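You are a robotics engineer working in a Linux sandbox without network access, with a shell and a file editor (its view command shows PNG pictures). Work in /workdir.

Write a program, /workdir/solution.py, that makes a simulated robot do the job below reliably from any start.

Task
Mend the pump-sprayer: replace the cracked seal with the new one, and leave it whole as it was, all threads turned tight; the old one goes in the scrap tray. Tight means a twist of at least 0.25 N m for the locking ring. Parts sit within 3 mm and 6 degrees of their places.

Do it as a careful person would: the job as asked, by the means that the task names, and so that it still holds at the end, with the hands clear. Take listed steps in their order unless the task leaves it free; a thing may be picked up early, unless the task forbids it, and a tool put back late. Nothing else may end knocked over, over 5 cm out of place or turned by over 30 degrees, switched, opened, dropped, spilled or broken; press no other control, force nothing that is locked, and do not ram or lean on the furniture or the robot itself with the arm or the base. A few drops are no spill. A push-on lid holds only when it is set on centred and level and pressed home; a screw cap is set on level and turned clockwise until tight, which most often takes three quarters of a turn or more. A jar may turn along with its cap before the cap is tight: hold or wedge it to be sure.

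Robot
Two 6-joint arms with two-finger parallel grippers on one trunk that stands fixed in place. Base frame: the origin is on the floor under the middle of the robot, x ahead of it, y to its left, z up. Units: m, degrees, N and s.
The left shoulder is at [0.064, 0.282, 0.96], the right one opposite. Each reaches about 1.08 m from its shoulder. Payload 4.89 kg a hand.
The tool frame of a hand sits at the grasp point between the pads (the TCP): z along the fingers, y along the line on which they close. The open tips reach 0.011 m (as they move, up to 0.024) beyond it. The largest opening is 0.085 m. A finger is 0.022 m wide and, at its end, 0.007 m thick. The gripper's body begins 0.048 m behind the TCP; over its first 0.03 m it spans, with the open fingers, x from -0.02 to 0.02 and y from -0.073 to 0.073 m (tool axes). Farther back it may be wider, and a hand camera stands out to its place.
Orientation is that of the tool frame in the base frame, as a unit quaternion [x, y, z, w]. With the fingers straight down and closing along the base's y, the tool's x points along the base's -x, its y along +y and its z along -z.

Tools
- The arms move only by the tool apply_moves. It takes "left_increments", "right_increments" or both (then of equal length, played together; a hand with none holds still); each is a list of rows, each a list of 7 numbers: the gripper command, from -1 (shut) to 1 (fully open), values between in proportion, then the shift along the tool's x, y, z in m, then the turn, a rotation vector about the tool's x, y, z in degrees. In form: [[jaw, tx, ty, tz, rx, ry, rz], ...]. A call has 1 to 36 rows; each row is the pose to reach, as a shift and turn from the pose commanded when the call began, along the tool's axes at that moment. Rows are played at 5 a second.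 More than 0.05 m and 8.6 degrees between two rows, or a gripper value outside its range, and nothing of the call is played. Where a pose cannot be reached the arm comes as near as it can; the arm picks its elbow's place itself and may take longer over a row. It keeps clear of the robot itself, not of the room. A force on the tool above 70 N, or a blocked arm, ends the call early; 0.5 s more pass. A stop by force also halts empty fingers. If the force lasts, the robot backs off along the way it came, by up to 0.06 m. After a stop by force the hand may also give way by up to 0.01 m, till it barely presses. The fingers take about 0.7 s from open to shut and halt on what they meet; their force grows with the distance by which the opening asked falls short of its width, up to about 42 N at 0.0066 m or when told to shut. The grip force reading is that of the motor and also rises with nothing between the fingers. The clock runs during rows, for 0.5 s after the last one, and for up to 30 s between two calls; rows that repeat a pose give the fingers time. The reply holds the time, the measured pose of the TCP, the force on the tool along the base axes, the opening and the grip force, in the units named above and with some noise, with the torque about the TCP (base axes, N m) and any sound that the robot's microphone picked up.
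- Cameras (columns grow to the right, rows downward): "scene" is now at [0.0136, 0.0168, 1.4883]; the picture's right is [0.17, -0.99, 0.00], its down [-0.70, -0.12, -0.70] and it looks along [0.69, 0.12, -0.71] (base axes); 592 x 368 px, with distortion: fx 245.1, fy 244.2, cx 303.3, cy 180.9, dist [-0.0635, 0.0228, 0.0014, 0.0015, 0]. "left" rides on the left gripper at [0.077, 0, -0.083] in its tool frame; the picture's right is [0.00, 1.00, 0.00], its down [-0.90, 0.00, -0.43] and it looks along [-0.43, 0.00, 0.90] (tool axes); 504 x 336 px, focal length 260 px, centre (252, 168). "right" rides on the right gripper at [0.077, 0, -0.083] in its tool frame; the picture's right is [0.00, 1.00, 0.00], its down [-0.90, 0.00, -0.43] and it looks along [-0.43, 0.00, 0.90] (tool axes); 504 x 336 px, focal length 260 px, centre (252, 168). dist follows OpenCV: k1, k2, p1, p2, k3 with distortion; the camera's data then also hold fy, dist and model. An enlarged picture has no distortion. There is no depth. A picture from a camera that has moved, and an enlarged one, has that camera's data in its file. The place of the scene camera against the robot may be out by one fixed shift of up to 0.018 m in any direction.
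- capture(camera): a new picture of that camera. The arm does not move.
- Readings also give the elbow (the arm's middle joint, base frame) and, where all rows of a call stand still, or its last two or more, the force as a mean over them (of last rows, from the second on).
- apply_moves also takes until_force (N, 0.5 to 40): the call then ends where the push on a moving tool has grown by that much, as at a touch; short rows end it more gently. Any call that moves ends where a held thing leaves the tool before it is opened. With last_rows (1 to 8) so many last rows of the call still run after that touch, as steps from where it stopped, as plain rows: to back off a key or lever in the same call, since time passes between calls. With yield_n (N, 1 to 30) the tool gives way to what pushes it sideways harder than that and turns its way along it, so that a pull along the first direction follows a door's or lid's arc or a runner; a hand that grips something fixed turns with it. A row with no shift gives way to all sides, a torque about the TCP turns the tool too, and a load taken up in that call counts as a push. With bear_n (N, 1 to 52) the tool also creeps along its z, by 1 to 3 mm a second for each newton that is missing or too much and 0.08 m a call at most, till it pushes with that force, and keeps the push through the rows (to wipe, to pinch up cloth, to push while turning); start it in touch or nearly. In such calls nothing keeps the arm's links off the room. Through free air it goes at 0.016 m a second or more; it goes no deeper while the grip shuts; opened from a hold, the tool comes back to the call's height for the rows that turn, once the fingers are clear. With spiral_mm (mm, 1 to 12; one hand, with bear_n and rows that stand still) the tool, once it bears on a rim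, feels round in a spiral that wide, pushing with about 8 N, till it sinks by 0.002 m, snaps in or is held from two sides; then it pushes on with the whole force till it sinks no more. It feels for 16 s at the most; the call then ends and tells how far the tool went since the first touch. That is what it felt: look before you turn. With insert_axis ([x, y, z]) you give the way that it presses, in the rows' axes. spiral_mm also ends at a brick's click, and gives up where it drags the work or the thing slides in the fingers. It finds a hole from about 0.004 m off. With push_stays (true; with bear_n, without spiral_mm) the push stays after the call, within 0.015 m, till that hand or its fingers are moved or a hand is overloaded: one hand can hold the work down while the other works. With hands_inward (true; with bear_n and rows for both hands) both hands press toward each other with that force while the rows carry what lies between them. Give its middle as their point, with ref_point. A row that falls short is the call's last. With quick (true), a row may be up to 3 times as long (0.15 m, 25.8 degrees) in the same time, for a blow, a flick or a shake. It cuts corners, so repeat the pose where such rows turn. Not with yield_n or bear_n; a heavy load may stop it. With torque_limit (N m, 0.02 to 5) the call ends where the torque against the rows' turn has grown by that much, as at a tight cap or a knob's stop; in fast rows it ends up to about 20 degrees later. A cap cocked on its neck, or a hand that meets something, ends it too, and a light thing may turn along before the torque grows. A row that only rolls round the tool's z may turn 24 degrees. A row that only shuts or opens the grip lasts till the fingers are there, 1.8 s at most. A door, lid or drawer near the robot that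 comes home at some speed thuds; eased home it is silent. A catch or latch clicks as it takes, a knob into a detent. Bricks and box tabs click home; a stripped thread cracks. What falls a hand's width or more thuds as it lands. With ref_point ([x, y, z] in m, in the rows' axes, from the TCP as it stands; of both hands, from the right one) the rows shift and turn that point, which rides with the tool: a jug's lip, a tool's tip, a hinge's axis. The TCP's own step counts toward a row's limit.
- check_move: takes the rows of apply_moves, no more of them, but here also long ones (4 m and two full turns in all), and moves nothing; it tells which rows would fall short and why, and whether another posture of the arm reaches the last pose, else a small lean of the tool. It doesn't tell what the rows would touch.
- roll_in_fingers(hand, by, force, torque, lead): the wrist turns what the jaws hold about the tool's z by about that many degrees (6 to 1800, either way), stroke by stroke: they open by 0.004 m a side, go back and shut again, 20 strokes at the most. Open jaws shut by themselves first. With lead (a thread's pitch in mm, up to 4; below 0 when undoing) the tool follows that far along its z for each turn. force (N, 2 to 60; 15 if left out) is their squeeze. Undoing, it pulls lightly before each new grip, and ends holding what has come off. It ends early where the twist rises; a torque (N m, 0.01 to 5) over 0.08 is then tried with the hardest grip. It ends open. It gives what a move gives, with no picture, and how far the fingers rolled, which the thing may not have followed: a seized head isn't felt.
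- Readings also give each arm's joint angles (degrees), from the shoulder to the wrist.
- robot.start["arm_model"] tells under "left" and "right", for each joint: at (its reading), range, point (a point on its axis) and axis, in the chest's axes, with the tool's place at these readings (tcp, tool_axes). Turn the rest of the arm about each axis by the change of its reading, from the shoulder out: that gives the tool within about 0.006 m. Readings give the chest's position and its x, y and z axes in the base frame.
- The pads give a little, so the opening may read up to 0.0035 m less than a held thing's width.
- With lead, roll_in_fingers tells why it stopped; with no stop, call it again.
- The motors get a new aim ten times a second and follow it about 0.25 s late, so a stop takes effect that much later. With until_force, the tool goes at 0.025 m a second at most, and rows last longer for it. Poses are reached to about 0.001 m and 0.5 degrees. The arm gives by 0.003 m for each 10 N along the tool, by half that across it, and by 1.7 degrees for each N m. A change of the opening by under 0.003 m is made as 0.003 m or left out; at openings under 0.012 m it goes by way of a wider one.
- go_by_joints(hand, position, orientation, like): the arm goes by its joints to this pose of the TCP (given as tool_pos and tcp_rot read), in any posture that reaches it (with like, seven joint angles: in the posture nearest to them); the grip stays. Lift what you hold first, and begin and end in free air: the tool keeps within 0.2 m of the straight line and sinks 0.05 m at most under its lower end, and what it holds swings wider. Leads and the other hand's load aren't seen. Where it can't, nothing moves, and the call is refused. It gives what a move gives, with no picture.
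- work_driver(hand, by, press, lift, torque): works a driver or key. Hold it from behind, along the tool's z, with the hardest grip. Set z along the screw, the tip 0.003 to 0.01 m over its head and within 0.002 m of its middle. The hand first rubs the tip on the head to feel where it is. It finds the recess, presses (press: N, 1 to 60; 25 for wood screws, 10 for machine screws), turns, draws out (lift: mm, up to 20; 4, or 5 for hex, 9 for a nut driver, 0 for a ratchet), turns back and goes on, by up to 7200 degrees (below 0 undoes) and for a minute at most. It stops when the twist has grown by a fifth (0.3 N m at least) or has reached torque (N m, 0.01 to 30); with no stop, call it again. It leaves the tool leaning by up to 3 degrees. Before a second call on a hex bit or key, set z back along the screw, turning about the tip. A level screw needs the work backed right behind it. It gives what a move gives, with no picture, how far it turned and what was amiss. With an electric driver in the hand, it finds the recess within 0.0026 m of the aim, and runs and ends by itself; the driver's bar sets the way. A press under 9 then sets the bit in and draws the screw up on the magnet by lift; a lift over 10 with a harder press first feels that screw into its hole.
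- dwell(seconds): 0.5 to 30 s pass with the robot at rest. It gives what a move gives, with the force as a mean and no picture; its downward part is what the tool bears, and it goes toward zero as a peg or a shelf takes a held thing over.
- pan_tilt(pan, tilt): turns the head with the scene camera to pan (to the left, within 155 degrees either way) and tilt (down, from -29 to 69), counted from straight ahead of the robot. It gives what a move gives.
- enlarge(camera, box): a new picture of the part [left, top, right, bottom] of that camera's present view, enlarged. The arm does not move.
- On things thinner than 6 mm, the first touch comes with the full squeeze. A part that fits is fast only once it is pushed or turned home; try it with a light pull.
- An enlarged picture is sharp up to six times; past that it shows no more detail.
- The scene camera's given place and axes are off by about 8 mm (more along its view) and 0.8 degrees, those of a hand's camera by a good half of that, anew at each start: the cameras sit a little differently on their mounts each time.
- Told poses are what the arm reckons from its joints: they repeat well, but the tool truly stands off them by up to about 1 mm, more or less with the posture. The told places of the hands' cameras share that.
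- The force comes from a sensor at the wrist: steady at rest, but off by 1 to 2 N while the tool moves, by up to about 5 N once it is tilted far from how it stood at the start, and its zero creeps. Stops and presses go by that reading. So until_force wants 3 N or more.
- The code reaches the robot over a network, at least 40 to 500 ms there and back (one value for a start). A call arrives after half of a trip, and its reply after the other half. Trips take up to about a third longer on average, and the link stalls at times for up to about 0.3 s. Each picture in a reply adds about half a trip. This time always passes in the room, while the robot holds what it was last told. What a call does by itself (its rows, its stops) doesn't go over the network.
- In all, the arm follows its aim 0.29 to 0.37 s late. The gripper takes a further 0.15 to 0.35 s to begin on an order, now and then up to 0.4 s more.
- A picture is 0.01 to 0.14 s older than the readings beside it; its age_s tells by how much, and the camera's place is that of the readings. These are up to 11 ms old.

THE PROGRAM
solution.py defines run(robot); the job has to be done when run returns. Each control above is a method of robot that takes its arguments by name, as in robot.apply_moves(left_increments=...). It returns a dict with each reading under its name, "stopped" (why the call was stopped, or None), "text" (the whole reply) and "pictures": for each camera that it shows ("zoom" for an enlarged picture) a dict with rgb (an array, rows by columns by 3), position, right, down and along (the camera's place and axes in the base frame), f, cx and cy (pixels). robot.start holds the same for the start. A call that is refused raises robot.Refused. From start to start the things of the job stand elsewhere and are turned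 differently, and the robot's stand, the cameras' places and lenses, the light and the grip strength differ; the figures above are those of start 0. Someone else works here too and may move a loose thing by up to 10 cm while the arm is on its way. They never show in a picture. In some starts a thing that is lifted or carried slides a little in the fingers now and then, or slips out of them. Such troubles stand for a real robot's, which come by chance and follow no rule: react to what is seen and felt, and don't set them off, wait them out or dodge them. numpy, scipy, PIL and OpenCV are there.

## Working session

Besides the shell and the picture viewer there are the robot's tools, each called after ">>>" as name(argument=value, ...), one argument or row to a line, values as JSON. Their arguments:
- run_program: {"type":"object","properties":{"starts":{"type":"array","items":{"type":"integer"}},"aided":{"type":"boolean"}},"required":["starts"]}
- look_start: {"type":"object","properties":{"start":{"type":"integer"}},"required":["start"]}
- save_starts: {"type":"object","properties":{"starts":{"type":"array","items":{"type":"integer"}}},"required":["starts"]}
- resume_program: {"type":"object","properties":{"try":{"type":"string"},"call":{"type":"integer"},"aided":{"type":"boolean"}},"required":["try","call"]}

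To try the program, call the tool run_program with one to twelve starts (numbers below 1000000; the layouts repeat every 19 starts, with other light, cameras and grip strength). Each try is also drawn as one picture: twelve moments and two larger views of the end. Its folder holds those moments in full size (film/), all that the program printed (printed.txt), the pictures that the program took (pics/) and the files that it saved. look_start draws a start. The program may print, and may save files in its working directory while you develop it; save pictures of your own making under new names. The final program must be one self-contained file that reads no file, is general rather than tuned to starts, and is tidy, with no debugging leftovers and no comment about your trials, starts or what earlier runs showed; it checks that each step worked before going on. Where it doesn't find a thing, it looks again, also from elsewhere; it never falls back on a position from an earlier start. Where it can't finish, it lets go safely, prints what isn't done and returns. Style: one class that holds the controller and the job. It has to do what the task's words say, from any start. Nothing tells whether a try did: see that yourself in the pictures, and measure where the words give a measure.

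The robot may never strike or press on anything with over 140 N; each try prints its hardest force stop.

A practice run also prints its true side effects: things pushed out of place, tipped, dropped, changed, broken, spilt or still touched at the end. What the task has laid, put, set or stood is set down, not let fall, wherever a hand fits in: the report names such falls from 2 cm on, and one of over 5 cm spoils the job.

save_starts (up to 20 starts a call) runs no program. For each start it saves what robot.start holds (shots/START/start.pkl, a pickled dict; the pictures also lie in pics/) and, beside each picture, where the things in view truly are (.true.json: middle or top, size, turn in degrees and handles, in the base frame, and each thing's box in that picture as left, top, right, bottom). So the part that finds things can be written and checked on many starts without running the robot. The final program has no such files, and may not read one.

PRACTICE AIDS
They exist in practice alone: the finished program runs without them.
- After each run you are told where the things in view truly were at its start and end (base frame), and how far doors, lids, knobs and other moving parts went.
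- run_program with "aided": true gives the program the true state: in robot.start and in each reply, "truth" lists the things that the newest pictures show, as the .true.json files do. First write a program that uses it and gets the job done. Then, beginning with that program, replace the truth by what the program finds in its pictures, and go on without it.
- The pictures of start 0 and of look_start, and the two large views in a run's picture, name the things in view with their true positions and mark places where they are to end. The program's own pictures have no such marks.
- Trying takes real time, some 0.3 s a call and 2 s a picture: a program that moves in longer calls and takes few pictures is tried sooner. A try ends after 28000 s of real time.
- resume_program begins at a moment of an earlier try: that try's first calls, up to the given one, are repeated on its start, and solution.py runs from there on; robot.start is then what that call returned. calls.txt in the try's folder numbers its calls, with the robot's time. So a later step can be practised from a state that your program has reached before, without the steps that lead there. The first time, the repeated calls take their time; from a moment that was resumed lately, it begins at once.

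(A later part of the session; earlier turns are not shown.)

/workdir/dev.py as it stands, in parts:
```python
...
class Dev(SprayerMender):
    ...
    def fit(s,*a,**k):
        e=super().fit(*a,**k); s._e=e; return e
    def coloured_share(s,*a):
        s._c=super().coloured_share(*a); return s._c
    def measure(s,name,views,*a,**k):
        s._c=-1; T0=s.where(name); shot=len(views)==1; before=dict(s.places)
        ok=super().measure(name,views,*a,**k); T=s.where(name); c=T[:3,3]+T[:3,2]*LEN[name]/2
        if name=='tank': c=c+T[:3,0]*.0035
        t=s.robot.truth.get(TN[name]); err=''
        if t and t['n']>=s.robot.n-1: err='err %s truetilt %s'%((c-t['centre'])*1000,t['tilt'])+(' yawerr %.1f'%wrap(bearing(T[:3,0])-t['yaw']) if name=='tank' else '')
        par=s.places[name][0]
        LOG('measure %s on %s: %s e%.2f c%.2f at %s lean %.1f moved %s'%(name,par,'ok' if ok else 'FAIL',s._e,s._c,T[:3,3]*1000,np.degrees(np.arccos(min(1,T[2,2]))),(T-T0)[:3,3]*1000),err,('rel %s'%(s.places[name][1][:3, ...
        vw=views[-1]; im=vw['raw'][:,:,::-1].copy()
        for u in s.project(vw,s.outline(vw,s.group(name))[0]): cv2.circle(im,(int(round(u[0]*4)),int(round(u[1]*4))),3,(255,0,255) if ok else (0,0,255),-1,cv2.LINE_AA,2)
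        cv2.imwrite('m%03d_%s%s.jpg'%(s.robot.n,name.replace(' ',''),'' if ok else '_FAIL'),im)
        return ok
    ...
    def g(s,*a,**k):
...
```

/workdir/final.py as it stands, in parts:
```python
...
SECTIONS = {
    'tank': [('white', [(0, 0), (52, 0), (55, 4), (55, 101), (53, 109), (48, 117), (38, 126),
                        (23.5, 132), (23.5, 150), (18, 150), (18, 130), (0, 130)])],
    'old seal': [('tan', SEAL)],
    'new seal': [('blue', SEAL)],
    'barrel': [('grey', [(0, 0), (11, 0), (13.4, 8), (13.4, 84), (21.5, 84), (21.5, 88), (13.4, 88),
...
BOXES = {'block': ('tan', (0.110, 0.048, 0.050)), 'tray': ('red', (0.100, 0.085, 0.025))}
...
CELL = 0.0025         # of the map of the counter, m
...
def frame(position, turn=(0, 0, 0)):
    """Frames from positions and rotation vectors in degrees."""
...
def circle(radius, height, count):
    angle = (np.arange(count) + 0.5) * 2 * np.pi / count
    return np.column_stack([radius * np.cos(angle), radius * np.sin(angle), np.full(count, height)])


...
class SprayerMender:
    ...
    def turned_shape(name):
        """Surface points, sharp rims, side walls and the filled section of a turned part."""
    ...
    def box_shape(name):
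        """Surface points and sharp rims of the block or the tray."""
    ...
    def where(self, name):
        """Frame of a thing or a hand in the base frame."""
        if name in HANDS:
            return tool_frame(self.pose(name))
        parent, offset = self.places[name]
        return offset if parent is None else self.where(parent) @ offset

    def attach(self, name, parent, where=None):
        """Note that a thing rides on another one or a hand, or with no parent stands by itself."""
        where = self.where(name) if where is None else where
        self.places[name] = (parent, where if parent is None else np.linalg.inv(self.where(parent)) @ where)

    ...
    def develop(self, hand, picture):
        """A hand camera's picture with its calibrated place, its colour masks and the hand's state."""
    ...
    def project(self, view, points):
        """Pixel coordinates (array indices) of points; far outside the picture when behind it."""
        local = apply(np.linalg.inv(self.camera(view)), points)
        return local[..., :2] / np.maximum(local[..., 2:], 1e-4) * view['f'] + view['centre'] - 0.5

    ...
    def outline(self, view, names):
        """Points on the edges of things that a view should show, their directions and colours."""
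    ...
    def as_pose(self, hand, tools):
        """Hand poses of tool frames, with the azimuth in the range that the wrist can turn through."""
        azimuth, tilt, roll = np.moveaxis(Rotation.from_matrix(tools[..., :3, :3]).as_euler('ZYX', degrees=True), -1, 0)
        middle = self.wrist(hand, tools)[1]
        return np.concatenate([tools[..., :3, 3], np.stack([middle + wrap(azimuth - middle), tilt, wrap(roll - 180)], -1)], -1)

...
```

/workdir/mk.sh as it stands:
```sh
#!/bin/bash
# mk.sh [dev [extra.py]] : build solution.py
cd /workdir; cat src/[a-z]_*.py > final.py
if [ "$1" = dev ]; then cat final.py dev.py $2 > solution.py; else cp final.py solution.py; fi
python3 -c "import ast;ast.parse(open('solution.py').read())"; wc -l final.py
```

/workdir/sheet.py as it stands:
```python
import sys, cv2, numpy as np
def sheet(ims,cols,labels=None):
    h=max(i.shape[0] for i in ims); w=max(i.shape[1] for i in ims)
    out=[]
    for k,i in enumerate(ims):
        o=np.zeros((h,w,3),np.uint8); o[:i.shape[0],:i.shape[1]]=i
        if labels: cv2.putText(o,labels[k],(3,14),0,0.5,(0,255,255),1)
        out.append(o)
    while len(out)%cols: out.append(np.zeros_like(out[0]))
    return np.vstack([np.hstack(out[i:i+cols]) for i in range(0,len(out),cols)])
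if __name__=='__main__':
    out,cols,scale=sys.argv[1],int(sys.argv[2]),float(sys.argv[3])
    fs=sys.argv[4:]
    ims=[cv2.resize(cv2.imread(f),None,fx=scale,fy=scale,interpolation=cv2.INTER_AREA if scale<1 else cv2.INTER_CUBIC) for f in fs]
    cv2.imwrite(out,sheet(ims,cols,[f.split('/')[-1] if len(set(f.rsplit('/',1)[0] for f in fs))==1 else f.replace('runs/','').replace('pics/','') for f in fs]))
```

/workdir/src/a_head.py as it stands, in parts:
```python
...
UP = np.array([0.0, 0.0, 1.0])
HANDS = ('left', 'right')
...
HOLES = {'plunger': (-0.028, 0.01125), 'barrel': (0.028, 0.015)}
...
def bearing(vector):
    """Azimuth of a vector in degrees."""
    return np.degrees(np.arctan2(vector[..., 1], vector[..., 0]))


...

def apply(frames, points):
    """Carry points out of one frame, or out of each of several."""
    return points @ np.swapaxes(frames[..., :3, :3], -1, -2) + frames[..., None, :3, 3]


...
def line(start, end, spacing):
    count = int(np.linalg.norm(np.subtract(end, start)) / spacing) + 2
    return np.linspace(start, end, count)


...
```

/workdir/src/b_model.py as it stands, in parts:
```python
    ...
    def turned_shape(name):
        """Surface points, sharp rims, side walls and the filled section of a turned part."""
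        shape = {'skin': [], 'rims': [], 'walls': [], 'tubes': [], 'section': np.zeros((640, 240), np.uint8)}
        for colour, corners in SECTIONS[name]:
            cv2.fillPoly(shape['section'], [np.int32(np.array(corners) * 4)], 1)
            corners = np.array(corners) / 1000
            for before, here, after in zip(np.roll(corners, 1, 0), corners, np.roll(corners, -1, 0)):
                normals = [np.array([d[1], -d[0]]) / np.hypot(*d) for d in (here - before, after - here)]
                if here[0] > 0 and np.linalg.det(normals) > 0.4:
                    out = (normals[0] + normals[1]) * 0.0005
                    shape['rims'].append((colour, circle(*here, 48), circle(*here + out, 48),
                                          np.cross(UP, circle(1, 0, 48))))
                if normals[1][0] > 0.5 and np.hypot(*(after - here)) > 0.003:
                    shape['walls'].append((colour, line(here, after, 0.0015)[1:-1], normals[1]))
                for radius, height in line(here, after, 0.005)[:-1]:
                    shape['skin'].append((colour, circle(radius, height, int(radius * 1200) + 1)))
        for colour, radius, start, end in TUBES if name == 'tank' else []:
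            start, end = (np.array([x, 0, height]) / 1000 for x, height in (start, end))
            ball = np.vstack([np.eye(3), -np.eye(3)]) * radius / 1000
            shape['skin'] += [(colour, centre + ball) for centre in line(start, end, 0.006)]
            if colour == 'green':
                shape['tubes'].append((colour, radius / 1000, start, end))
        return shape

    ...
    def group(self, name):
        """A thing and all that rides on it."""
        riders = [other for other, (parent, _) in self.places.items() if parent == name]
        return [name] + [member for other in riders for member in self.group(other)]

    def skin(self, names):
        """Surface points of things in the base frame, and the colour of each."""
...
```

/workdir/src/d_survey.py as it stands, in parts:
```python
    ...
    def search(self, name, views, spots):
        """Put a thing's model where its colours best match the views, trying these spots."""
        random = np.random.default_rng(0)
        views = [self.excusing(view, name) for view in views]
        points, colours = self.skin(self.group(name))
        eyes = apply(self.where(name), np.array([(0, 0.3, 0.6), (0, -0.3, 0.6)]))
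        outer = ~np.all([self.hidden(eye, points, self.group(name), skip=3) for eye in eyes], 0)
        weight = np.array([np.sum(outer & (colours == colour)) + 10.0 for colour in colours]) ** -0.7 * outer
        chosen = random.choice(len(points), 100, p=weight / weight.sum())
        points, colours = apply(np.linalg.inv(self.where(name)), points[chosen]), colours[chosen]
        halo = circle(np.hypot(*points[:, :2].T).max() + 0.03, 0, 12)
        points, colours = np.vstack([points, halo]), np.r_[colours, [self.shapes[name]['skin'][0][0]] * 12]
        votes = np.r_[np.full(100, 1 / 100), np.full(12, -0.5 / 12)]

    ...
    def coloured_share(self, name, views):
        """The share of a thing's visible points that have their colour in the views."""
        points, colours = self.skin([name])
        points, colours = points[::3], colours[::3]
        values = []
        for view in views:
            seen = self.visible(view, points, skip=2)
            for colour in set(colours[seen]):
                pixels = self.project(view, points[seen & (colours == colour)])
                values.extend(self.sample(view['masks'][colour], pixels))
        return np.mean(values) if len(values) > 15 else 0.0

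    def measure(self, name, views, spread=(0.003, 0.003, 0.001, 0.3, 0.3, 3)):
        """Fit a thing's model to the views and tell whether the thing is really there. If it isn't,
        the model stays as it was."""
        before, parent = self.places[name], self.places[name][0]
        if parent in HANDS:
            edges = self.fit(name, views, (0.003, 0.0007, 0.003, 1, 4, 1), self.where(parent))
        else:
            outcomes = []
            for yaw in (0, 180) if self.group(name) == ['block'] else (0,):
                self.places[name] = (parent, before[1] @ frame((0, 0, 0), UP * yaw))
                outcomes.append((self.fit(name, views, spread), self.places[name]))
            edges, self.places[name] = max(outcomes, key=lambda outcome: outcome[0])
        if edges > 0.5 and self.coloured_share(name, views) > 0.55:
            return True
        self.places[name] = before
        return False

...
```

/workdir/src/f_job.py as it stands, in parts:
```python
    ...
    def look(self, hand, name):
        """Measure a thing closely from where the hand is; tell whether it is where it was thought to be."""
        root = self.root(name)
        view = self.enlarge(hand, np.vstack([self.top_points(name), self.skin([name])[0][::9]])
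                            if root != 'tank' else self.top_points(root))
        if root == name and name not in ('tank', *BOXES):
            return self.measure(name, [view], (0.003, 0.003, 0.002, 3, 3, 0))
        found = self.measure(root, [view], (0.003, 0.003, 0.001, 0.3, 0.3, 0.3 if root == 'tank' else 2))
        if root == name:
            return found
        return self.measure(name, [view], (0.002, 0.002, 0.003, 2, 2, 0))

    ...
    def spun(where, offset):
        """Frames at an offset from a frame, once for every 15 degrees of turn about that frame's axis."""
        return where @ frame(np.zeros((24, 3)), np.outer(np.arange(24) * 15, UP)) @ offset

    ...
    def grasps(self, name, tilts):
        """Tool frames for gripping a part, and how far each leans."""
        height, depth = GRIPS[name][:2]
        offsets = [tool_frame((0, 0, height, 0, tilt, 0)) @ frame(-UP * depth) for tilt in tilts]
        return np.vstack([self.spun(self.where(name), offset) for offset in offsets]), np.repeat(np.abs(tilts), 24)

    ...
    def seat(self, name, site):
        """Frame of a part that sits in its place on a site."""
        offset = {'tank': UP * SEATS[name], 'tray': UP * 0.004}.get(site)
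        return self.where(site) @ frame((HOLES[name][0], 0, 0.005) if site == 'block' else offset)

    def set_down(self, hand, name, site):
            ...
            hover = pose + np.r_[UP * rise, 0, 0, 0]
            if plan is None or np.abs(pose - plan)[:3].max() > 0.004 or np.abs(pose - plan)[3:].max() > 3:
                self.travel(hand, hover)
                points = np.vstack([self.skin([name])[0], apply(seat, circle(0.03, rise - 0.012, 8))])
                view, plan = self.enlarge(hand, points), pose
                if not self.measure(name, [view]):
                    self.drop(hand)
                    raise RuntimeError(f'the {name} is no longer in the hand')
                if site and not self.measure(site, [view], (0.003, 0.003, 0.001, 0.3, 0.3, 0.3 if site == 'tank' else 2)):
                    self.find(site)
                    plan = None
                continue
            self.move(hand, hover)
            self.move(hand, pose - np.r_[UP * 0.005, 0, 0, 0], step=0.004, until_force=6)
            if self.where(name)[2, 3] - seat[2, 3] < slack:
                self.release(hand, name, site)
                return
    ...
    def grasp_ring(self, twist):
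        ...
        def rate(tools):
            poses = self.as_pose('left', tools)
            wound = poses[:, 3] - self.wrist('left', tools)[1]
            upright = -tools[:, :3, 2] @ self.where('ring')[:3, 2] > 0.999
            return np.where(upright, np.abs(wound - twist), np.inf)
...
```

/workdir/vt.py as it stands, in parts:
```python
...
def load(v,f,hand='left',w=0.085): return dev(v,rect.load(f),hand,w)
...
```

```bash
cd /workdir; sed -n '/make_room/,$p' runs/017_start0/log.txt | cut -c1-210 | head -190; ls runs/017_start0/*.jpg | wc -l
```

```text
  32   84.4  > make_room
  32   84.4   > shift_tank
  32   84.4    travel left [ 360.  420. 1300.  180.    0.    0.]
  33  102.5    > grasp right tank
  33  102.5     travel right [ 625.2   59.  1151.5  180.    -0.2   -0.1]
  35  109.4     measure tank on None: ok e0.78 c0.80 at [624.4  58.5 911.1] lean 0.1 moved [-0.2 -0.8  0.6] err [-0.9  0.3  1.1] truetilt 0 yawerr 0.0 
  37  116.0     guarded right free short [ 0.4 -0.2  0.2] z 1082.3 F [-0.5  0.1 -0.5]
  38  116.0     measure tank on None: ok e0.80 c0.83 at [623.8  57.6 911.3] lean 0.3 moved [-0.6 -0.9  0.3] err [-1.1 -0.4  1.3] truetilt 0 yawerr -0.1 
  39  119.0     grip right 0.0 -> 0.0568 N 42.2 F [-0.5  1.5  2.4]
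  42  126.0    guarded right stop short [0.6 0.5 8.3] z 1082.6 F [ 0.1  0.2 -3.2]
  42  126.0    > release right tank None
  43  128.3     grip right 0.078 -> 0.0789 N 0.0 F [-0.3  0.   0.3]
  45  130.4    measure tank on None: ok e0.79 c0.80 at [669.4  65.7 911.7] lean 0.2 moved [-1.4  0.5  0.4] err [-1.4  0.3  1.7] truetilt 0 yawerr 0.2 
  45  130.4  > transfer plunger block
  45  130.4   > take plunger
  45  130.4    > steady
  45  130.4     travel right [ 712.3  -90.  1029.7  284.9   55.1   -0.4]
  47  138.0     measure tank on None: ok e0.50 c0.66 at [667.8  68.2 912. ] lean 0.4 moved [-1.6  2.5  0.3] err [-2.7  2.9  2. ] truetilt 0 yawerr 1.5 
  49  144.5     guarded right free short [-0.1 -0.4  0.4] z 990.3 F [-1.8 -0.7  0.3]
  50  147.0     grip right 0.0 -> 0.0177 N 42.0 F [-2.2 -1.4  0. ]
  50  147.0    > grasp left plunger
  50  147.0     travel left [ 669.3   68.4 1163.   181.5   -0.4    0.1]
  53  156.5     measure tank on None: ok e0.64 c0.64 at [669.2  65.9 910.5] lean 0.4 moved [ 1.4 -2.2 -1.5] err [-1.3  0.5  0.5] truetilt 0 yawerr 0.6 
  53  156.5     measure plunger on tank: ok e0.95 c0.99 at [ 669.6   65.9 1019.9] lean 0.7 moved [-0.3  0.1 -0.6] err [-0.8  0.9 -0.1] truetilt 0 rel [ -0.2  -0.3 109.4]
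  55  162.3     guarded left free short [ 0.4 -0.  -0.5] z 1115.4 F [-0.3  0.   0.2]
  56  162.3     measure tank on None: ok e0.73 c0.61 at [669.3  66.5 910. ] lean 0.4 moved [ 0.1  0.6 -0.6] err [-1.2  0.9 -0.1] truetilt 0 yawerr 0.5 
  56  162.3     measure plunger on tank: ok e0.93 c0.92 at [ 669.7   66.3 1019.1] lean 0.8 moved [ 0.   0.  -0.2] err [-0.6  1.1 -0.9] truetilt 0 rel [ -0.2  -0.2 109.2]
  57  165.5     grip left 0.0 -> 0.0412 N 41.8 F [ 0.  -0.2  0.1]
  58  170.2    guarded left free short [-0.3  0.  -0.2] z 1196.3 F [ 0.   0.2 -1. ]
  59  170.2    measure plunger on left: ok e0.90 c0.86 at [ 669.7   65.7 1099.8] lean 0.4 moved [ 0.3 -0.6 -0.1] err [-1.   0.6 -1.2] truetilt 0 rel [-0.5  0.1 96.5]
  59  170.2   > set_down left plunger block
  59  170.2    travel left [ 477.8  237.8 1067.8  179.9   -0.9    0.3]
  61  175.7    measure plunger on left: ok e0.81 c0.73 at [476.6 238.1 971.7] lean 0.4 moved [ 0.2  0.5 -0.7] err [-0.3  0.8 -1.3] truetilt 0 rel [-0.8  0.5 97.3]
  61  175.7    measure block on None: ok e0.39 c0.96 at [496.6 257.2 909.1] lean 0.2 moved [-0.1  0.1  0. ] err [-0.3  0.3 -0.9] truetilt 0 
  63  182.1    guarded left stop short [ 0.1 -0.3  4.3] z 1010.7 F [0.2 0.4 0.7]
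  63  182.1    > release left plunger block
  64  184.5     grip left 0.062 -> 0.0628 N 0.0 F [0.  0.2 0. ]
  66  186.4   measure block on None: ok e0.95 c0.93 at [496.6 257.2 909.4] lean 0.3 moved [-0.  -0.1  0.3] err [-0.3  0.2 -0.6] truetilt 0 
  66  186.4   measure plunger on block: ok e0.94 c0.97 at [476.9 237.  914.2] lean 0.5 moved [-0.3  0.2  0.5] err [-0.7  0.1 -0.8] truetilt 0 rel [-28.2  -0.2   4.8]
  66  186.4  > transfer ring None
  66  186.4   > take ring
  66  186.4    > steady
  66  186.4    > unscrew
  66  186.4     > grasp left ring
  66  186.4      travel left [ 670.3   66.  1115.    31.5    0.2    0.3]
  68  194.3      measure tank on None: ok e0.78 c0.77 at [670.9  66.3 909.7] lean 0.3 moved [ 1.6 -0.2 -0.3] err [ 0.2  0.9 -0.4] truetilt 0 yawerr 0.4 
  68  194.3      measure ring on tank: ok e0.93 c0.77 at [ 671.6   66.1 1045.7] lean 0.2 moved [ 0.  -0.1  0. ] err [ 0.6  1.1 -0.3] truetilt 0 rel [  0.2   0.  136. ]
  70  199.7      guarded left free short [-0.2 -0.9 -0.2] z 1069.5 F [0.  0.4 0.1]
  71  199.7      measure tank on None: ok e0.76 c0.77 at [671.2  66.4 909.5] lean 0.3 moved [ 0.4  0.1 -0.2] err [ 0.6  1.1 -0.6] truetilt 0 yawerr 0.6 
  71  199.7      measure ring on tank: ok e0.88 c0.80 at [ 671.8   66.2 1046.2] lean 1.2 moved [-0.1 -0.   0.7] err [1.1 1.4 0.2] truetilt 0 rel [  0.2  -0.1 136.7]
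  72  202.7      grip left 0.0 -> 0.0552 N 41.1 F [-0.8  0.   2.9]
  74  214.0     screw 263.3 False az 294.7 z 1073.1 T [-0.02, -0.04, -0.02] F [-0.2 -0.1  0. ]
  74  214.0     > release left ring tank
  75  216.0      grip left 0.076 -> 0.0759 N 0.1 F [ 0.   0.  -0.3]
  76  217.9     > grasp left ring
  76  217.9      travel left [ 671.8   63.8 1118.2   24.9    0.     1.4]
  79  227.3      measure tank on None: ok e0.66 c0.76 at [671.7  66.3 909.4] lean 0.2 moved [ 0.5 -0.1 -0. ] err [ 1.   0.9 -0.6] truetilt 0 yawerr 1.4 
  79  227.3      measure ring on tank: ok e0.96 c0.79 at [ 672.2   66.4 1048.6] lean 0.6 moved [ 0.3  2.3 -0.5] err [ 1.3  1.3 -0.4] truetilt 0 rel [ -0.2  -0.  139.2]
  81  232.8      guarded left free short [0.3 0.6 0.3] z 1072.9 F [ 0.  -0.5  0.3]
  82  232.8      measure tank on None: ok e0.76 c0.79 at [671.4  66.5 909.3] lean 0.2 moved [-0.3  0.2 -0.2] err [ 0.7  1.  -0.7] truetilt 0 yawerr 1.5 
  82  232.8      measure ring on tank: ok e0.89 c0.79 at [ 672.4   66.6 1048.5] lean 1.0 moved [0.5 0.2 0. ] err [ 1.2  1.4 -0.5] truetilt 0 rel [ -0.2   0.5 139.2]
  83  235.9      grip left 0.0 -> 0.0552 N 41.0 F [-0.4 -0.2  0.1]
  85  247.3     screw 263.3 False az 288.1 z 1076.2 T [-0.2, -0.03, -0.06] F [ 1.5 -5.1 -0.1]
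  85  247.3     > release left ring tank
  86  249.7      grip left 0.076 -> 0.0759 N 0.1 F [ 0.4 -0.3  0.5]
  87  251.6     > grasp left ring
  87  251.6      travel left [ 673.2   65.9 1120.6   33.3   -0.1   -0.6]
  89  259.8      measure tank on None: ok e0.66 c0.72 at [673.2  67.2 909.3] lean 0.3 moved [1.8 0.8 0. ] err [ 0.5  0.7 -0.7] truetilt 0 yawerr 2.4 
  89  259.8      measure ring on tank: ok e0.96 c0.84 at [ 674.1   66.9 1051.5] lean 0.5 moved [-1.1  0.6 -0.1] err [ 0.9  0.8 -0.5] truetilt 0 rel [  0.    0.3 142.2]
  91  265.2      guarded left free short [-0.2  0.7  1.1] z 1076.6 F [ 0.4 -0.3  0.4]
  92  265.2      measure tank on None: ok e0.79 c0.79 at [673.3  67.3 908.9] lean 0.3 moved [ 0.1  0.1 -0.4] err [ 0.6  0.7 -1.1] truetilt 0 yawerr 2.4 
  92  265.2      measure ring on tank: ok e0.98 c0.81 at [ 674.2   67.1 1051. ] lean 1.0 moved [ 0.   0.2 -0.1] err [ 1.   0.9 -1. ] truetilt 0 rel [ -0.1   0.3 142.2]
  93  268.3      grip left 0.0 -> 0.0568 N 41.7 F [0.2 0.6 3.1]
  95  279.6     screw 263.3 False az 296.1 z 1079.3 T [-0.06, 0.0, 0.0] F [ 1.1 -3.   1.3]
  96  282.9    guarded left free short [-0.4  1.7  0. ] z 1124.8 F [-0.2  0.1 -0.4]
  97  282.9    measure ring on left: ok e0.91 c0.71 at [ 673.6   69.3 1098.3] lean 1.4 moved [ 0.6  1.7 -0.7] err [ 0.3  1.2 -1.7] truetilt 1 rel [-1.4 -1.  26.6]
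  97  282.9   > set_down left ring None
  97  282.9    travel left [593.3 -54.4 965.8 179.9   0.8  -0.8]
  99  289.9    measure ring on left: ok e0.93 c0.89 at [597.6 -55.  939.1] lean 0.2 moved [1.1 1.3 0.1] err [ 0.6  1.  -0.9] truetilt 0 rel [-2.4  0.3 26.5]
 101  294.7    guarded left stop short [ 0.  -0.1  4.7] z 935.4 F [ 0.1 -0.2  0.9]
 101  294.7    > release left ring None
 102  297.0     grip left 0.076 -> 0.0768 N 0.0 F [-0.1 -0.2  0.1]
 104  298.8   measure ring on None: ok e0.92 c0.89 at [593.9 -55.2 909.1] lean 0.8 moved [-1.2 -0.2  0.1] err [ 0.1  0.7 -0.9] truetilt 0 
 104  298.8  > transfer barrel block
 104  298.8   > take barrel
 104  298.8    > steady
 104  298.8    > grasp left barrel
 104  298.8     travel left [ 674.1   66.8 1141.9  181.4   -0.2   -0.2]
 106  303.5     measure tank on None: ok e0.68 c0.81 at [672.4  66.5 908.6] lean 0.4 moved [-0.9 -0.8 -0.3] err [-0.1  1.3 -1.4] truetilt 0 yawerr 2.3 
 106  303.5     measure barrel on tank: ok e0.96 c0.79 at [673.7  67.1 983.3] lean 0.7 moved [0.8 0.4 0.7] err [ 0.2  0.4 -0.7] truetilt 0 rel [-0.2  0.9 74.7]
 108  309.3     guarded left free short [-0.1  0.2  0.2] z 1097.5 F [0.  0.2 0.4]
 109  309.3     measure tank on None: ok e0.73 c0.81 at [671.8  66.1 908.6] lean 0.6 moved [-0.7 -0.4  0. ] err [-0.5  0.9 -1.4] truetilt 0 yawerr 2.2 
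 109  309.3     measure barrel on tank: ok e0.91 c0.85 at [673.4  66.4 981.8] lean 0.7 moved [ 0.  -0.2 -1.4] err [ 0.4  0.1 -2.2] truetilt 0 rel [ 0.1  0.9 73.3]
 110  312.5     grip left 0.0 -> 0.026 N 41.7 F [0.2 0.2 0.1]
 111  317.8    guarded left free short [ 0.3 -0.4 -0.7] z 1193.8 F [ 0.6 -0.1 -0.8]
 112  317.8    measure barrel on left: ok e0.90 c0.87 at [ 671.5   67.8 1079.5] lean 1.0 moved [-2.2  1.6  1.4] err [ 0.4  0.9 -1.5] truetilt 0 rel [  2.    0.6 114.2]
 112  317.8   > set_down left barrel block
 112  317.8    travel left [ 516.3  276.3 1085.6  210.6    1.2    0. ]
 114  322.0    measure barrel on left: ok e0.93 c0.75 at [517.6 276.7 970.9] lean 0.1 moved [0.3 0.1 0.2] err [-0.3 -0.2 -1.1] truetilt 1 rel [  1.7   0.6 114.1]
 114  322.0    measure block on None: ok e0.94 c0.87 at [496.7 257.2 909.3] lean 0.2 moved [ 0.1  0.  -0.1] err [-0.2  0.2 -0.7] truetilt 0 
 116  328.2    guarded left stop short [-0.4 -0.   5.3] z 1028.6 F [ 0.8 -0.2  1.3]
 116  328.2    > release left barrel block
 117  330.3     grip left 0.046 -> 0.046 N 0.0 F [ 0.5 -0.2  0.7]
 119  332.2   measure block on None: FAIL e0.95 c0.00 at [496.7 257.2 909.3] lean 0.2 moved [0. 0. 0.] err [-0.2  0.2 -0.7] truetilt 0 
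 119  332.2   measure barrel on block: ok e0.96 c0.73 at [516.7 277.  914.8] lean 0.2 moved [0.7 0.1 0.3] err [-0.3 -0.2 -0.2] truetilt 0 rel [28.1 -0.1  5.6]
 119  332.2  > transfer old seal tray
 119  332.2   > take old seal
 119  332.2    > steady
 119  332.2    > grasp left old seal
 119  332.2     travel left [ 673.6   66.5 1127.6  211.2   -0.6   -0.2]
 121  337.3     measure tank on None: ok e0.76 c0.78 at [672.   66.2 908.3] lean 0.5 moved [ 0.2  0.1 -0.3] err [-0.4  1.2 -1.7] truetilt 0 yawerr 2.0 
 121  337.3     measure old seal on tank: ok e0.91 c0.71 at [ 673.3   67.7 1051.3] lean 0.3 moved [ 0.1  0.9 -1. ] err [ 0.3  0.8 -2.7] truetilt 0 rel [ -0.9   0.3 143. ]
 123  342.8     guarded left free short [ 0.4 -0.2  0.6] z 1081.9 F [ 0.2 -0.1  0. ]
 124  342.8     measure tank on None: ok e0.70 c0.77 at [671.8  66.2 908.9] lean 0.6 moved [-0.2 -0.   0.6] err [-0.6  1.1 -1.1] truetilt 0 yawerr 1.9 
 124  342.8     measure old seal on tank: ok e0.85 c0.70 at [ 673.    67.4 1051.9] lean 0.4 moved [-0.2 -0.1  0.1] err [ 0.   0.5 -2.1] truetilt 0 rel [ -0.8   0.1 143.1]
 125  345.9     grip left 0.038 -> 0.0389 N 2.1 F [0.2 0.3 1.8]
 126  348.5    guarded left free short [-0.5 -0.1 -1. ] z 1111.4 F [ 0.7 -0.1 -0.4]
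 127  348.5    measure old seal on left: FAIL e0.61 c0.52 at [ 672.5   67.3 1080.9] lean 0.4 moved [0. 0. 0.] err [ 0.5  1.4 -0.1] truetilt 0 rel [ 0.8  0.4 30.5]
 127  348.5    RAISE take RuntimeError('the old seal did not come along')
 127  348.5   > take old seal
 127  348.5    > steady
 127  348.5    > grasp left old seal
 127  348.5     travel left [ 672.4   67.5 1155.9  210.9    0.1    0.4]
 129  350.8     measure tank on None: ok e0.57 c0.71 at [671.9  66.1 908.8] lean 0.6 moved [ 0.1 -0.  -0.1] err [-0.4  1.  -1.2] truetilt 0 yawerr 2.1 
 129  350.8     measure old seal on tank: FAIL e0.32 c-1.00 at [ 672.8   67.2 1080.9] lean 0.3 moved [0. 0. 0.] err [ 0.8  1.2 26.9] truetilt 0 rel [ -0.8  -0.6 172.1]
 129  350.8     > find old seal
 129  350.8      travel left [ 597.3  110.6 1269.2  150.1    0.     0. ]
 131  356.8      > detect tank
 131  356.8       measure tank on None: ok e0.57 c0.78 at [672.4  66.8 909.5] lean 0.1 moved [-2.8 -0.6  0.3] err [ 0.4  1.4 -0.5] truetilt 0 yawerr -0.5 
 131  356.8      measure old seal on tank: ok e0.72 c0.73 at [ 664.1   71.9 1078.3] lean 5.9 moved [-7.9  4.5 -3.3] err [-8.6  6.3 24.3] truetilt 0 rel [ -7.1  -7.1 168.7]
 131  356.8     travel left [ 661.3   73.3 1153.1  149.3    5.8   -0.5]
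 133  360.5     measure tank on None: ok e0.56 c0.78 at [672.1  66.3 909.5] lean 0.3 moved [-0.4 -0.5 -0. ] err [ 0.2  1.2 -0.5] truetilt 0 yawerr -0.4 
 133  360.5     measure old seal on tank: FAIL e0.42 c-1.00 at [ 663.9   72.1 1078.2] lean 5.9 moved [0. 0. 0.] err [-8.7  6.4 24.2] truetilt 0 rel [ -7.1  -7.1 168.7]
 133  360.5     > find old seal
 133  360.5      travel left [ 597.2  110.5 1269.2  150.1    0.     0. ]
 135  364.0      > detect tank
 135  364.0       measure tank on None: ok e0.71 c0.82 at [672.5  66.3 909.5] lean 0.1 moved [-2.  -0.5  0.3] err [ 0.4  1.  -0.5] truetilt 0 yawerr -0.7 
 135  364.0      measure old seal on tank: ok e0.66 c0.70 at [ 663.9   71.5 1078.1] lean 7.6 moved [-0.1 -0.1 -0.2] err [-9.   5.9 24. ] truetilt 0 rel [ -7.   -7.2 168.6]
 135  364.0     travel left [ 660.3   73.2 1152.8  149.1    7.6   -0.8]
 137  367.6     measure tank on None: ok e0.55 c0.79 at [672.   66.5 909.9] lean 0.2 moved [-0.5  0.2  0.4] err [ 0.1  1.3 -0. ] truetilt 0 yawerr -0.5 
 137  367.6     measure old seal on tank: FAIL e0.44 c-1.00 at [ 663.9   71.8 1078.5] lean 7.5 moved [0. 0. 0.] err [-9.   6.2 24.5] truetilt 0 rel [ -7.   -7.2 168.6]
 137  367.6     > find old seal
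 137  367.6      travel left [ 597.1  110.3 1269.2  150.     0.     0. ]
 139  371.0      > detect tank
 139  371.0       measure tank on None: ok e0.72 c0.82 at [672.6  66.4 909.6] lean 0.1 moved [-2.5  1.9  0.4] err [ 0.5  1.1 -0.4] truetilt 0 yawerr -0.7 
 139  371.0      measure old seal on tank: ok e0.70 c0.67 at [ 664.3   71.7 1077.7] lean 8.1 moved [ 0.2  0.2 -0.5] err [-8.6  6.1 23.6] truetilt 0 rel [ -7.1  -7.  168.1]
 139  371.0     travel left [ 660.5   73.5 1152.4  149.1    8.1   -0.9]
 141  374.7     measure tank on None: ok e0.54 c0.78 at [672.3  66.2 910. ] lean 0.2 moved [-0.3 -0.2  0.4] err [ 0.4  0.8 -0. ] truetilt 0 yawerr -0.5 
 141  374.7     measure old seal on tank: FAIL e0.45 c-1.00 at [ 664.3   71.4 1078.1] lean 8.0 moved [0. 0. 0.] err [-8.5  5.8 24. ] truetilt 0 rel [ -7.1  -7.  168.1]
 141  374.7     > find old seal
 141  374.7      travel left [ 597.   110.2 1269.2  150.     0.     0. ]
 143  378.1      > detect tank
 143  378.1       measure tank on None: ok e0.72 c0.82 at [672.2  66.4 909.7] lean 0.2 moved [-1.5 -2.7  0.5] err [ 0.3  1.1 -0.3] truetilt 0 yawerr -0.8 
 143  378.1      measure old seal on tank: ok e0.66 c0.67 at [ 664.2   71.  1077.2] lean 8.5 moved [-0.1 -0.8 -0.6] err [-8.8  5.3 23.1] truetilt 0 rel [ -6.4  -7.3 167.5]
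 143  378.1     travel left [ 660.    72.6 1151.9  149.1    8.4   -1.4]
 145  381.7     measure tank on None: ok e0.57 c0.78 at [672.  66. 910.] lean 0.3 moved [-0.2 -0.4  0.4] err [0.2 0.8 0.1] truetilt 0 yawerr -0.5 
 145  381.7     measure old seal on tank: FAIL e0.44 c-1.00 at [ 664.    70.8 1077.6] lean 8.5 moved [0. 0. 0.] err [-8.9  5.2 23.5] truetilt 0 rel [ -6.4  -7.3 167.5]
 145  381.7     > find old seal
 145  381.7      travel left [ 596.8  109.7 1269.2  150.     0.     0. ]
 147  385.1      > detect tank
 147  385.1       measure tank on None: ok e0.73 c0.82 at [672.2  66.4 909.7] lean 0.2 moved [-0.  -2.8  0.5] err [ 0.3  1.1 -0.3] truetilt 0 yawerr -0.8 
 147  385.1      measure old seal on tank: ok e0.72 c0.70 at [ 664.6   70.9 1076.2] lean 8.5 moved [ 0.4 -0.  -1. ] err [-8.3  5.3 22.1] truetilt 0 rel [ -6.2  -6.9 166.5]
 147  385.1     RAISE grasp RuntimeError('the old seal could not be gripped')
 147  385.1    RAISE take RuntimeError('the old seal could not be gripped')
 147  385.1   > take old seal
 147  385.1    > steady
 147  385.1    > grasp left old seal
 147  385.1     travel left [ 660.5   72.4 1150.9  149.     8.3   -1.6]
 149  388.9     measure tank on None: ok e0.55 c0.78 at [672.   66.1 910.1] lean 0.3 moved [-0.2 -0.3  0.4] err [0.2 0.8 0.1] truetilt 0 yawerr -0.5 
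 149  388.9     measure old seal on tank: FAIL e0.47 c-1.00 at [ 664.6   70.5 1076.6] lean 8.4 moved [0. 0. 0.] err [-8.4  4.9 22.5] truetilt 0 rel [ -6.2  -6.9 166.5]
 149  388.9     > find old seal
 149  388.9      travel left [ 596.8  109.7 1269.2  150.     0.     0. ]
 151  392.3      > detect tank
 151  392.3       measure tank on None: ok e0.71 c0.81 at [671.9  66.7 909.7] lean 0.2 moved [-1.7 -3.1  0.5] err [ 0.1  1.3 -0.3] truetilt 0 yawerr -0.8 
 151  392.3      measure old seal on tank: ok e0.72 c0.67 at [ 664.9   71.2 1075.6] lean 8.6 moved [ 0.5  0.1 -0.7] err [-8.1  5.5 21.5] truetilt 0 rel [ -6.2  -6.3 165.8]
 151  392.3     travel left [ 660.6   72.6 1150.2  149.     8.4   -1.9]
 153  396.1     measure tank on None: ok e0.59 c0.78 at [672.1  66.4 909.9] lean 0.2 moved [ 0.1 -0.3  0.2] err [ 0.2  0.9 -0.1] truetilt 0 yawerr -0.5 
 153  396.1     measure old seal on tank: FAIL e0.43 c-1.00 at [ 665.    70.7 1075.7] lean 8.5 moved [0. 0. 0.] err [-9.   6.  21.6] truetilt 0 rel [ -6.2  -6.3 165.8]
 153  396.1     > find old seal
 153  396.1      travel left [ 596.9  110.  1269.2  150.     0.     0. ]
 155  399.5      > detect tank
 155  399.5       measure tank on None: ok e0.72 c0.81 at [672.6  65.9 909.7] lean 0.2 moved [-1.9 -1.   0.5] err [ 0.7  0.3 -0.3] truetilt 0 yawerr -0.7 
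 155  399.5      measure old seal on tank: ok e0.77 c0.71 at [ 666.2   69.8 1075. ] lean 9.2 moved [ 0.7 -0.1 -0.5] err [-7.8  5.3 20.9] truetilt 0 rel [ -5.9  -5.6 165.3]
 155  399.5     travel left [ 661.8   71.6 1149.6  149.1    9.1   -1.4]
 157  403.2     measure tank on None: ok e0.59 c0.78 at [672.1  66.4 910. ] lean 0.3 moved [-0.5  0.6  0.3] err [ 0.3  1.  -0. ] truetilt 0 yawerr -0.4 
 157  403.2     measure old seal on tank: FAIL e0.45 c-1.00 at [ 665.9   70.6 1075.3] lean 9.2 moved [0. 0. 0.] err [-8.1  6.  21.2] truetilt 0 rel [ -5.9  -5.6 165.3]
 157  403.2     > find old seal
 157  403.2      travel left [ 597.1  110.3 1269.2  150.     0.     0. ]
 159  406.6      > detect tank
 159  406.6       measure tank on None: ok e0.72 c0.80 at [673.   65.  909.3] lean 0.1 moved [-2.1  3.1  0.1] err [ 1.  -0.4 -0.7] truetilt 0 yawerr -0.7 
147
```

```bash
cd /workdir/runs/017_start0; python3 ../../sheet.py /workdir/tmp/a.png 3 1 m047_tank.jpg m053_tank.jpg m061_block.jpg m119_block_FAIL.jpg m124_oldseal.jpg m127_oldseal_FAIL.jpg; ls pics | sed -n 1,8p; grep -n "!!" log.txt | head
```

```text
000_left.json
000_left.png
000_right.json
000_right.png
000_scene.json
000_scene.png
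004_scene.json
004_scene.png
```

View /workdir/tmp/a.png

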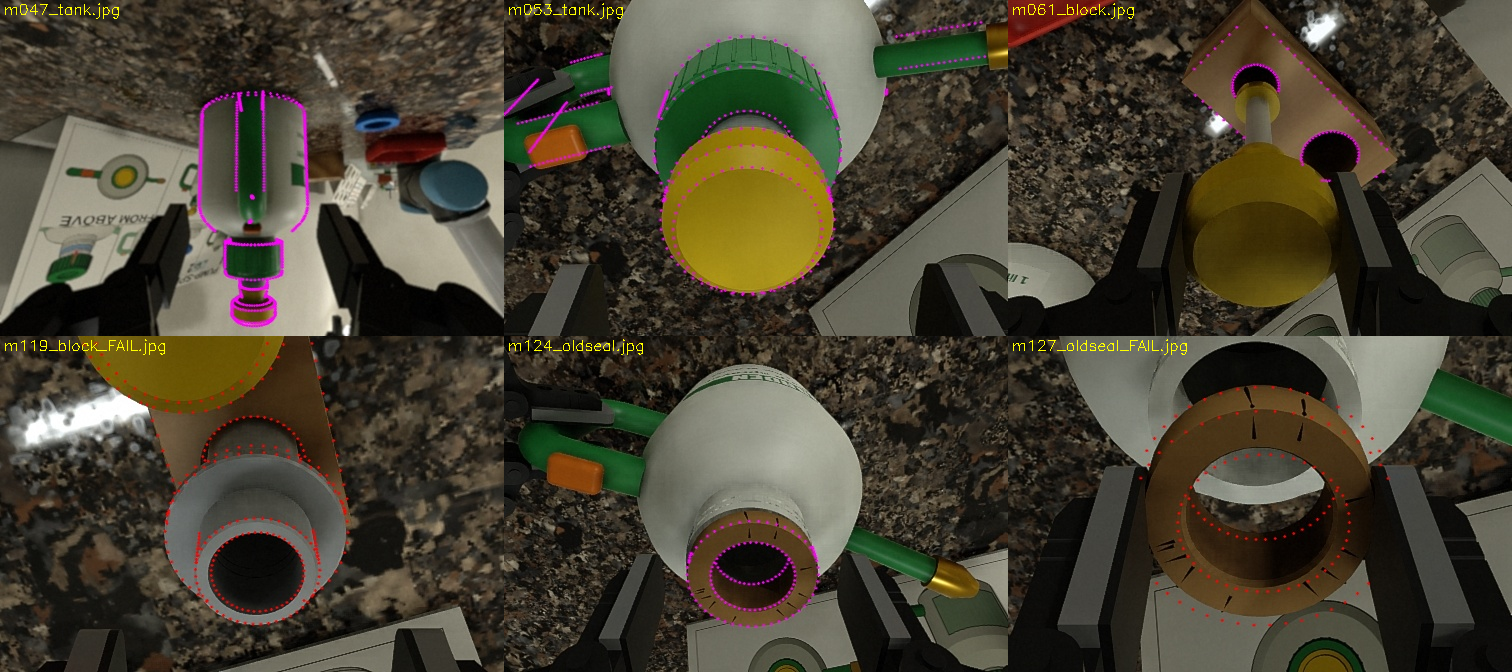

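```bash
cd /workdir; ls runs/017_start0/pics | grep -E "^12[0-9]"; ls runs/017_start0/*.pkl; cat runs/017_start0/pics/127_*.json; sed -n 120,130p runs/017_start0/calls.txt | cut -c1-200
cat > rv.py <<'E'
"""Replay helper: rebuild a controller from a state pickle and views from a run's pictures."""
import json, glob, pickle, numpy as np, cv2
from final import *
np.set_printoptions(precision=1, suppress=True, linewidth=220)
def pic(run,n):
    f=sorted(glob.glob(f'{run}/pics/{n:03d}_*.png'))[0]; j=json.load(open(f[:-3]+'json'))
    p={k:np.array(v) if isinstance(v,list) else v for k,v in j.items()}; p['rgb']=cv2.imread(f)[:,:,::-1].copy(); return p
class RV(SprayerMender):
    def __init__(s,run,n):
        f=[g for g in sorted(glob.glob(f'{run}/state_*.pkl'),key=lambda g:int(g.split('state_')[1].split('_')[0])) if int(g.split('state_')[1].split('_')[0])<=n][-1]
        s.shapes={k:s.turned_shape(k) for k in SECTIONS}; s.shapes.update({k:s.box_shape(k) for k in BOXES})
        x,y=np.meshgrid(np.arange(0.1,1.2,CELL),np.arange(-0.7,0.7,CELL),indexing='ij'); s.cells=np.dstack([x,y,0*x])
        s.__dict__.update(pickle.load(open(f,'rb'))); s.room=s.room.astype(float); s.run=run; s.W=dict(s.openings)
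    def pose(s,h): return s.poses[h].copy()
    def read(s,h,n): return s.W[h]
    def view(s,h,n,w=None):
        p=pic(s.run,n); told=frame(p['position']); u,_,v=np.linalg.svd(np.column_stack([p[k] for k in('right','down','along')])); told[:3,:3]=u@v
        s.poses[h]=s.as_pose(h,told@np.linalg.inv(s.brackets[h]))
        if w: s.W[h]=w
        return s.develop(h,p)
    def overlay(s,vw,names,z=1):
        im=cv2.resize(vw['raw'][:,:,::-1],None,fx=z,fy=z,interpolation=cv2.INTER_CUBIC)
        for u in (s.project(vw,s.outline(vw,names)[0])+.5)*z-.5: cv2.circle(im,(int(round(u[0]*4)),int(round(u[1]*4))),4,(255,0,255),-1,cv2.LINE_AA,2)
        return im
E
```

```text
123_zoom.json
123_zoom.png
126_zoom.json
126_zoom.png
runs/017_start0/state_032_make_room.pkl
runs/017_start0/state_045_transfer.pkl
runs/017_start0/state_066_transfer.pkl
runs/017_start0/state_104_transfer.pkl
runs/017_start0/state_119_transfer.pkl
120 337.3 s apply_moves
121 337.5 s enlarge
122 339.6 s apply_moves
123 342.8 s apply_moves
124 343.1 s enlarge
125 345.9 s apply_moves
126 348.5 s apply_moves
127 348.8 s enlarge
128 350.8 s apply_moves
129 351.0 s enlarge
130 356.8 s apply_movescat: 'runs/017_start0/pics/127_*.json': No such file or directory
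```

```bash
cd /workdir; ls runs/017_start0/pics | grep png | tr '\n' ' ' | cut -c1-900; echo; grep -E "capture|enlarge" runs/017_start0/calls.txt | awk '{printf "%s ",$1}' | cut -c1-400; df -h . | tail -1; du -sh runs/017_start0
```

```text
000_left.png 000_right.png 000_scene.png 004_scene.png 005_zoom.png 007_right.png 010_right.png 013_right.png 015_right.png 018_right.png 020_right.png 024_left.png 027_left.png 029_left.png 032_left.png 034_left.png 037_left.png 046_zoom.png 050_zoom.png 059_right.png 062_right.png 070_zoom.png 073_zoom.png 077_zoom.png 080_zoom.png 086_zoom.png 088_zoom.png 092_zoom.png 102_zoom.png 105_zoom.png 114_zoom.png 117_zoom.png 123_zoom.png 126_zoom.png 131_zoom.png 133_zoom.png 137_zoom.png 140_zoom.png 142_zoom.png 148_zoom.png 150_zoom.png 154_zoom.png 157_zoom.png 159_zoom.png 161_left.png 164_zoom.png 166_left.png 168_zoom.png 170_left.png 172_zoom.png 174_left.png 177_zoom.png 179_left.png 181_zoom.png 183_left.png 185_zoom.png 187_left.png 190_zoom.png 192_left.png 194_zoom.png 196_left.png 198_zoom.png 200_left.png 203_zoom.png 205_left.png 207_zoom.png 210_zoom.png 213_zoom.png 216_z

3 4 6 8 10 12 14 16 19 21 23 25 27 29 35 38 45 47 53 56 59 61 66 68 71 79 82 89 92 97 99 104 106 109 112 114 119 121 124 127 129 131 133 135 137 139 141 143 145 147 149 151 153 155 157 159 161 163 165 167 169 171 173 176 179 182 185 188 191 193 195 197 199 201 203 205 207 209 211 213 215 217 219 221 223 225 227 229 231 
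/dev/vda        252G  1.7G   80G   3% /
44M	runs/017_start0
```

```bash
cd /workdir; python3 - <<'E'
s=open('rv.py').read()
s=s.replace("""    f=sorted(glob.glob(f'{run}/pics/{n:03d}_*.png'))[0]; j""","""    calls=[int(l.split()[0]) for l in open(f'{run}/calls.txt') if 'capture' in l or 'enlarge' in l]
    fs=sorted((g for g in glob.glob(f'{run}/pics/*.png') if '/000_' not in g),key=lambda g:int(g.split('/')[-1].split('_')[0]))
    f=fs[calls.index(n)]; j""")
open('rv.py','w').write(s)
E
cat runs/017_start0/pics/159_zoom.json; cat > /tmp/t.py <<'E'
import sys; sys.path.insert(0,'/workdir')
from rv import *
r=RV('runs/017_start0',127); v=r.view('left',127,0.0389); ims=[]
for sx,sy in ((1,1),(1,.87),(1.06,.87),(1.12,.87),(1.06,.9),(1.1,.9)):
    T=frame((0.6725,0.0673,1.0809),UP*r.poses['left'][3])@np.diag([sx,sy,1,1]); r.attach('old seal','left',T)
    e=r.fit('old seal',[v],(0.003,0.0007,0.003,1,4,1),r.where('left')); print(sx,sy,e,r.coloured_share('old seal',[v]),r.where('old seal')[:3,3]*1000)
    ims.append(r.overlay(v,['old seal']))
cv2.imwrite('tmp/a.png',np.vstack([np.hstack(ims[:3]),np.hstack(ims[3:])]))
E
python3 /tmp/t.py
```

```text
{"position": [0.6072, 0.0282, 1.2392], "right": [-0.5098, 0.8603, -0.002], "down": [0.7756, 0.4607, 0.4316], "along": [0.3723, 0.2184, -0.902], "f": 583.8, "cx": 157.5, "cy": 190.5, "age_s": 0.023}1 1 0.6134453781512605 0.5980632 [ 672.4   67.5 1078.3]
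1 0.87 0.8827586206896552 0.60161257 [ 672.4   66.7 1079.7]
1.06 0.87 0.8380281690140845 0.5548127 [ 672.5   66.8 1079.5]
1.12 0.87 0.6896551724137931 0.54846835 [ 672.1   66.5 1079.4]
1.06 0.9 0.8384615384615385 0.5489865 [ 673.1   67.4 1078.3]
1.1 0.9 0.7819548872180451 0.5485642 [ 673.4   67.4 1077.7]
```

```bash
cd /workdir; cat >> /tmp/t.py <<'E'
rgb=v['image']**2; hsv=cv2.cvtColor(rgb,cv2.COLOR_RGB2HSV)
for x,y in ((250,70),(160,180),(340,180),(250,265),(250,215),(200,200),(300,200),(30,140),(60,100)): print(x,y,hsv[y,x].round(2).tolist())
cv2.imwrite('tmp/a.png',np.hstack([ims[1],np.dstack([v['masks']['tan']*255]*3).astype('u1')]))
E
python3 /tmp/t.py | tail -9
```

```text
250 70 [33.93000030517578, 0.5899999737739563, 0.38999998569488525]
160 180 [32.060001373291016, 0.6299999952316284, 0.23999999463558197]
340 180 [29.420000076293945, 0.7200000286102295, 0.11999999731779099]
250 265 [33.599998474121094, 0.6100000143051147, 0.3199999928474426]
250 215 [28.639999389648438, 0.7200000286102295, 0.12999999523162842]
200 200 [28.139999389648438, 0.6800000071525574, 0.18000000715255737]
300 200 [24.270000457763672, 0.9300000071525574, 0.019999999552965164]
30 140 [45.220001220703125, 0.1599999964237213, 0.07999999821186066]
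60 100 [31.290000915527344, 0.15000000596046448, 0.30000001192092896]
```

View /workdir/tmp/a.png

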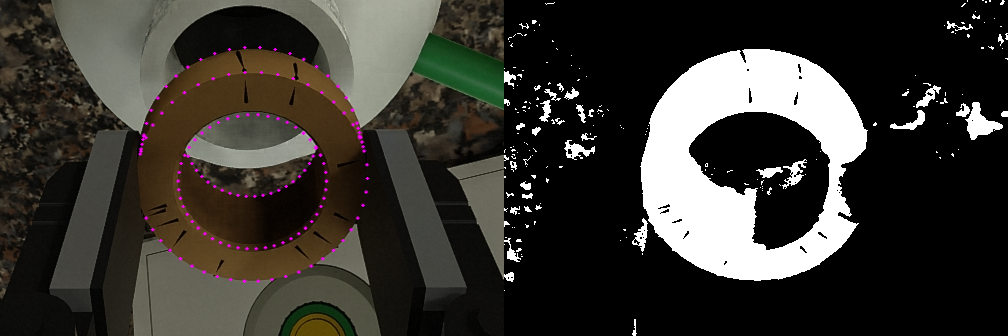

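```bash
cd /workdir; cat > ed.py <<'E'
import sys
def rep(f,a,b,n=1):
    p='/workdir/src/'+f if not f.startswith('/') else f
    s=open(p).read(); assert s.count(a)==n,(f,a[:60],s.count(a)); open(p,'w').write(s.replace(a,b))
E
python3 - <<'E'
from ed import rep
rep('a_head.py',"""                for radius, height in line(here, after, 0.005)[:-1]:""","""                for radius, height in line(here, after, 0.005)[:-1] if normals[1][0] > -0.5 else []:""") if False else None
rep('b_model.py',"""                for radius, height in line(here, after, 0.005)[:-1]:""","""                for radius, height in line(here, after, 0.005)[:-1] if normals[1][0] > -0.5 else []:""")
rep('d_survey.py',"""        points, colours = self.skin([name])
        points, colours = points[::3], colours[::3]""","""        points, colours = self.skin(self.group(name))
        points, colours = points[::3], colours[::3]""")
rep('d_survey.py',"""        if parent in HANDS:
            edges = self.fit(name, views, (0.003, 0.0007, 0.003, 1, 4, 1), self.where(parent))
        else:
            outcomes = []
            for yaw in (0, 180) if self.group(name) == ['block'] else (0,):
                self.places[name] = (parent, before[1] @ frame((0, 0, 0), UP * yaw))
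""","""        if parent in HANDS:
            squash, across = np.eye(4), before[1][1, :3]
            if name.endswith('seal'):
                squash[:3, :3] -= np.outer(across, across) * (1 - views[0]['opening'] / 0.045)
            self.places[name] = (parent, before[1] @ squash)
            edges = self.fit(name, views, (0.003, 0.0007, 0.003, 1, 4, 1), self.where(parent))
            self.places[name] = (parent, self.places[name][1] @ np.linalg.inv(squash))
        else:
            outcomes = []
            for yaw in (0, 180) if self.group(name) == ['block'] else (0,):
                self.places[name] = (parent, levelled(before[1]) @ frame((0, 0, 0), UP * yaw))
""")
rep('a_head.py',"""def apply(frames, points):""","""def levelled(where):
    \"\"\"A frame set upright, if it leans by no more than a measurement may be out.\"\"\"
    return frame(where[:3, 3], UP * bearing(where[:3, 0])) if where[2, 2] > np.cos(np.radians(2.5)) else where


def apply(frames, points):""")
rep('f_job.py',"self.spun(self.where(name), offset) for offset","self.spun(levelled(self.where(name)), offset) for offset")
rep('f_job.py',"0.3 if root == 'tank' else 2","0 if root == 'tank' else 2")
rep('f_job.py',"0.3 if site == 'tank' else 2","0 if site == 'tank' else 2")
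rep('f_job.py',"        return self.where(site) @ frame((HOLES","        return levelled(self.where(site)) @ frame((HOLES")
rep('f_job.py',"upright = -tools[:, :3, 2] @ self.where('ring')[:3, 2] > 0.999","upright = -tools[:, :3, 2] @ self.where('ring')[:3, 2] > 0.997")
rep('/workdir/dev.py',"('rel %s'%(s.places[name][1][:3,3]*1000) if par else ''))","('rel %s'%(s.places[name][1][:3,3]*1000) if par else ''),('w %.1f N %.1f'%(s.read(par,'gripper_width')*1000,s.read(par,'finger_force')) if par in HANDS else ''))")
E
./mk.sh dev
```

```text
1315 final.py
```

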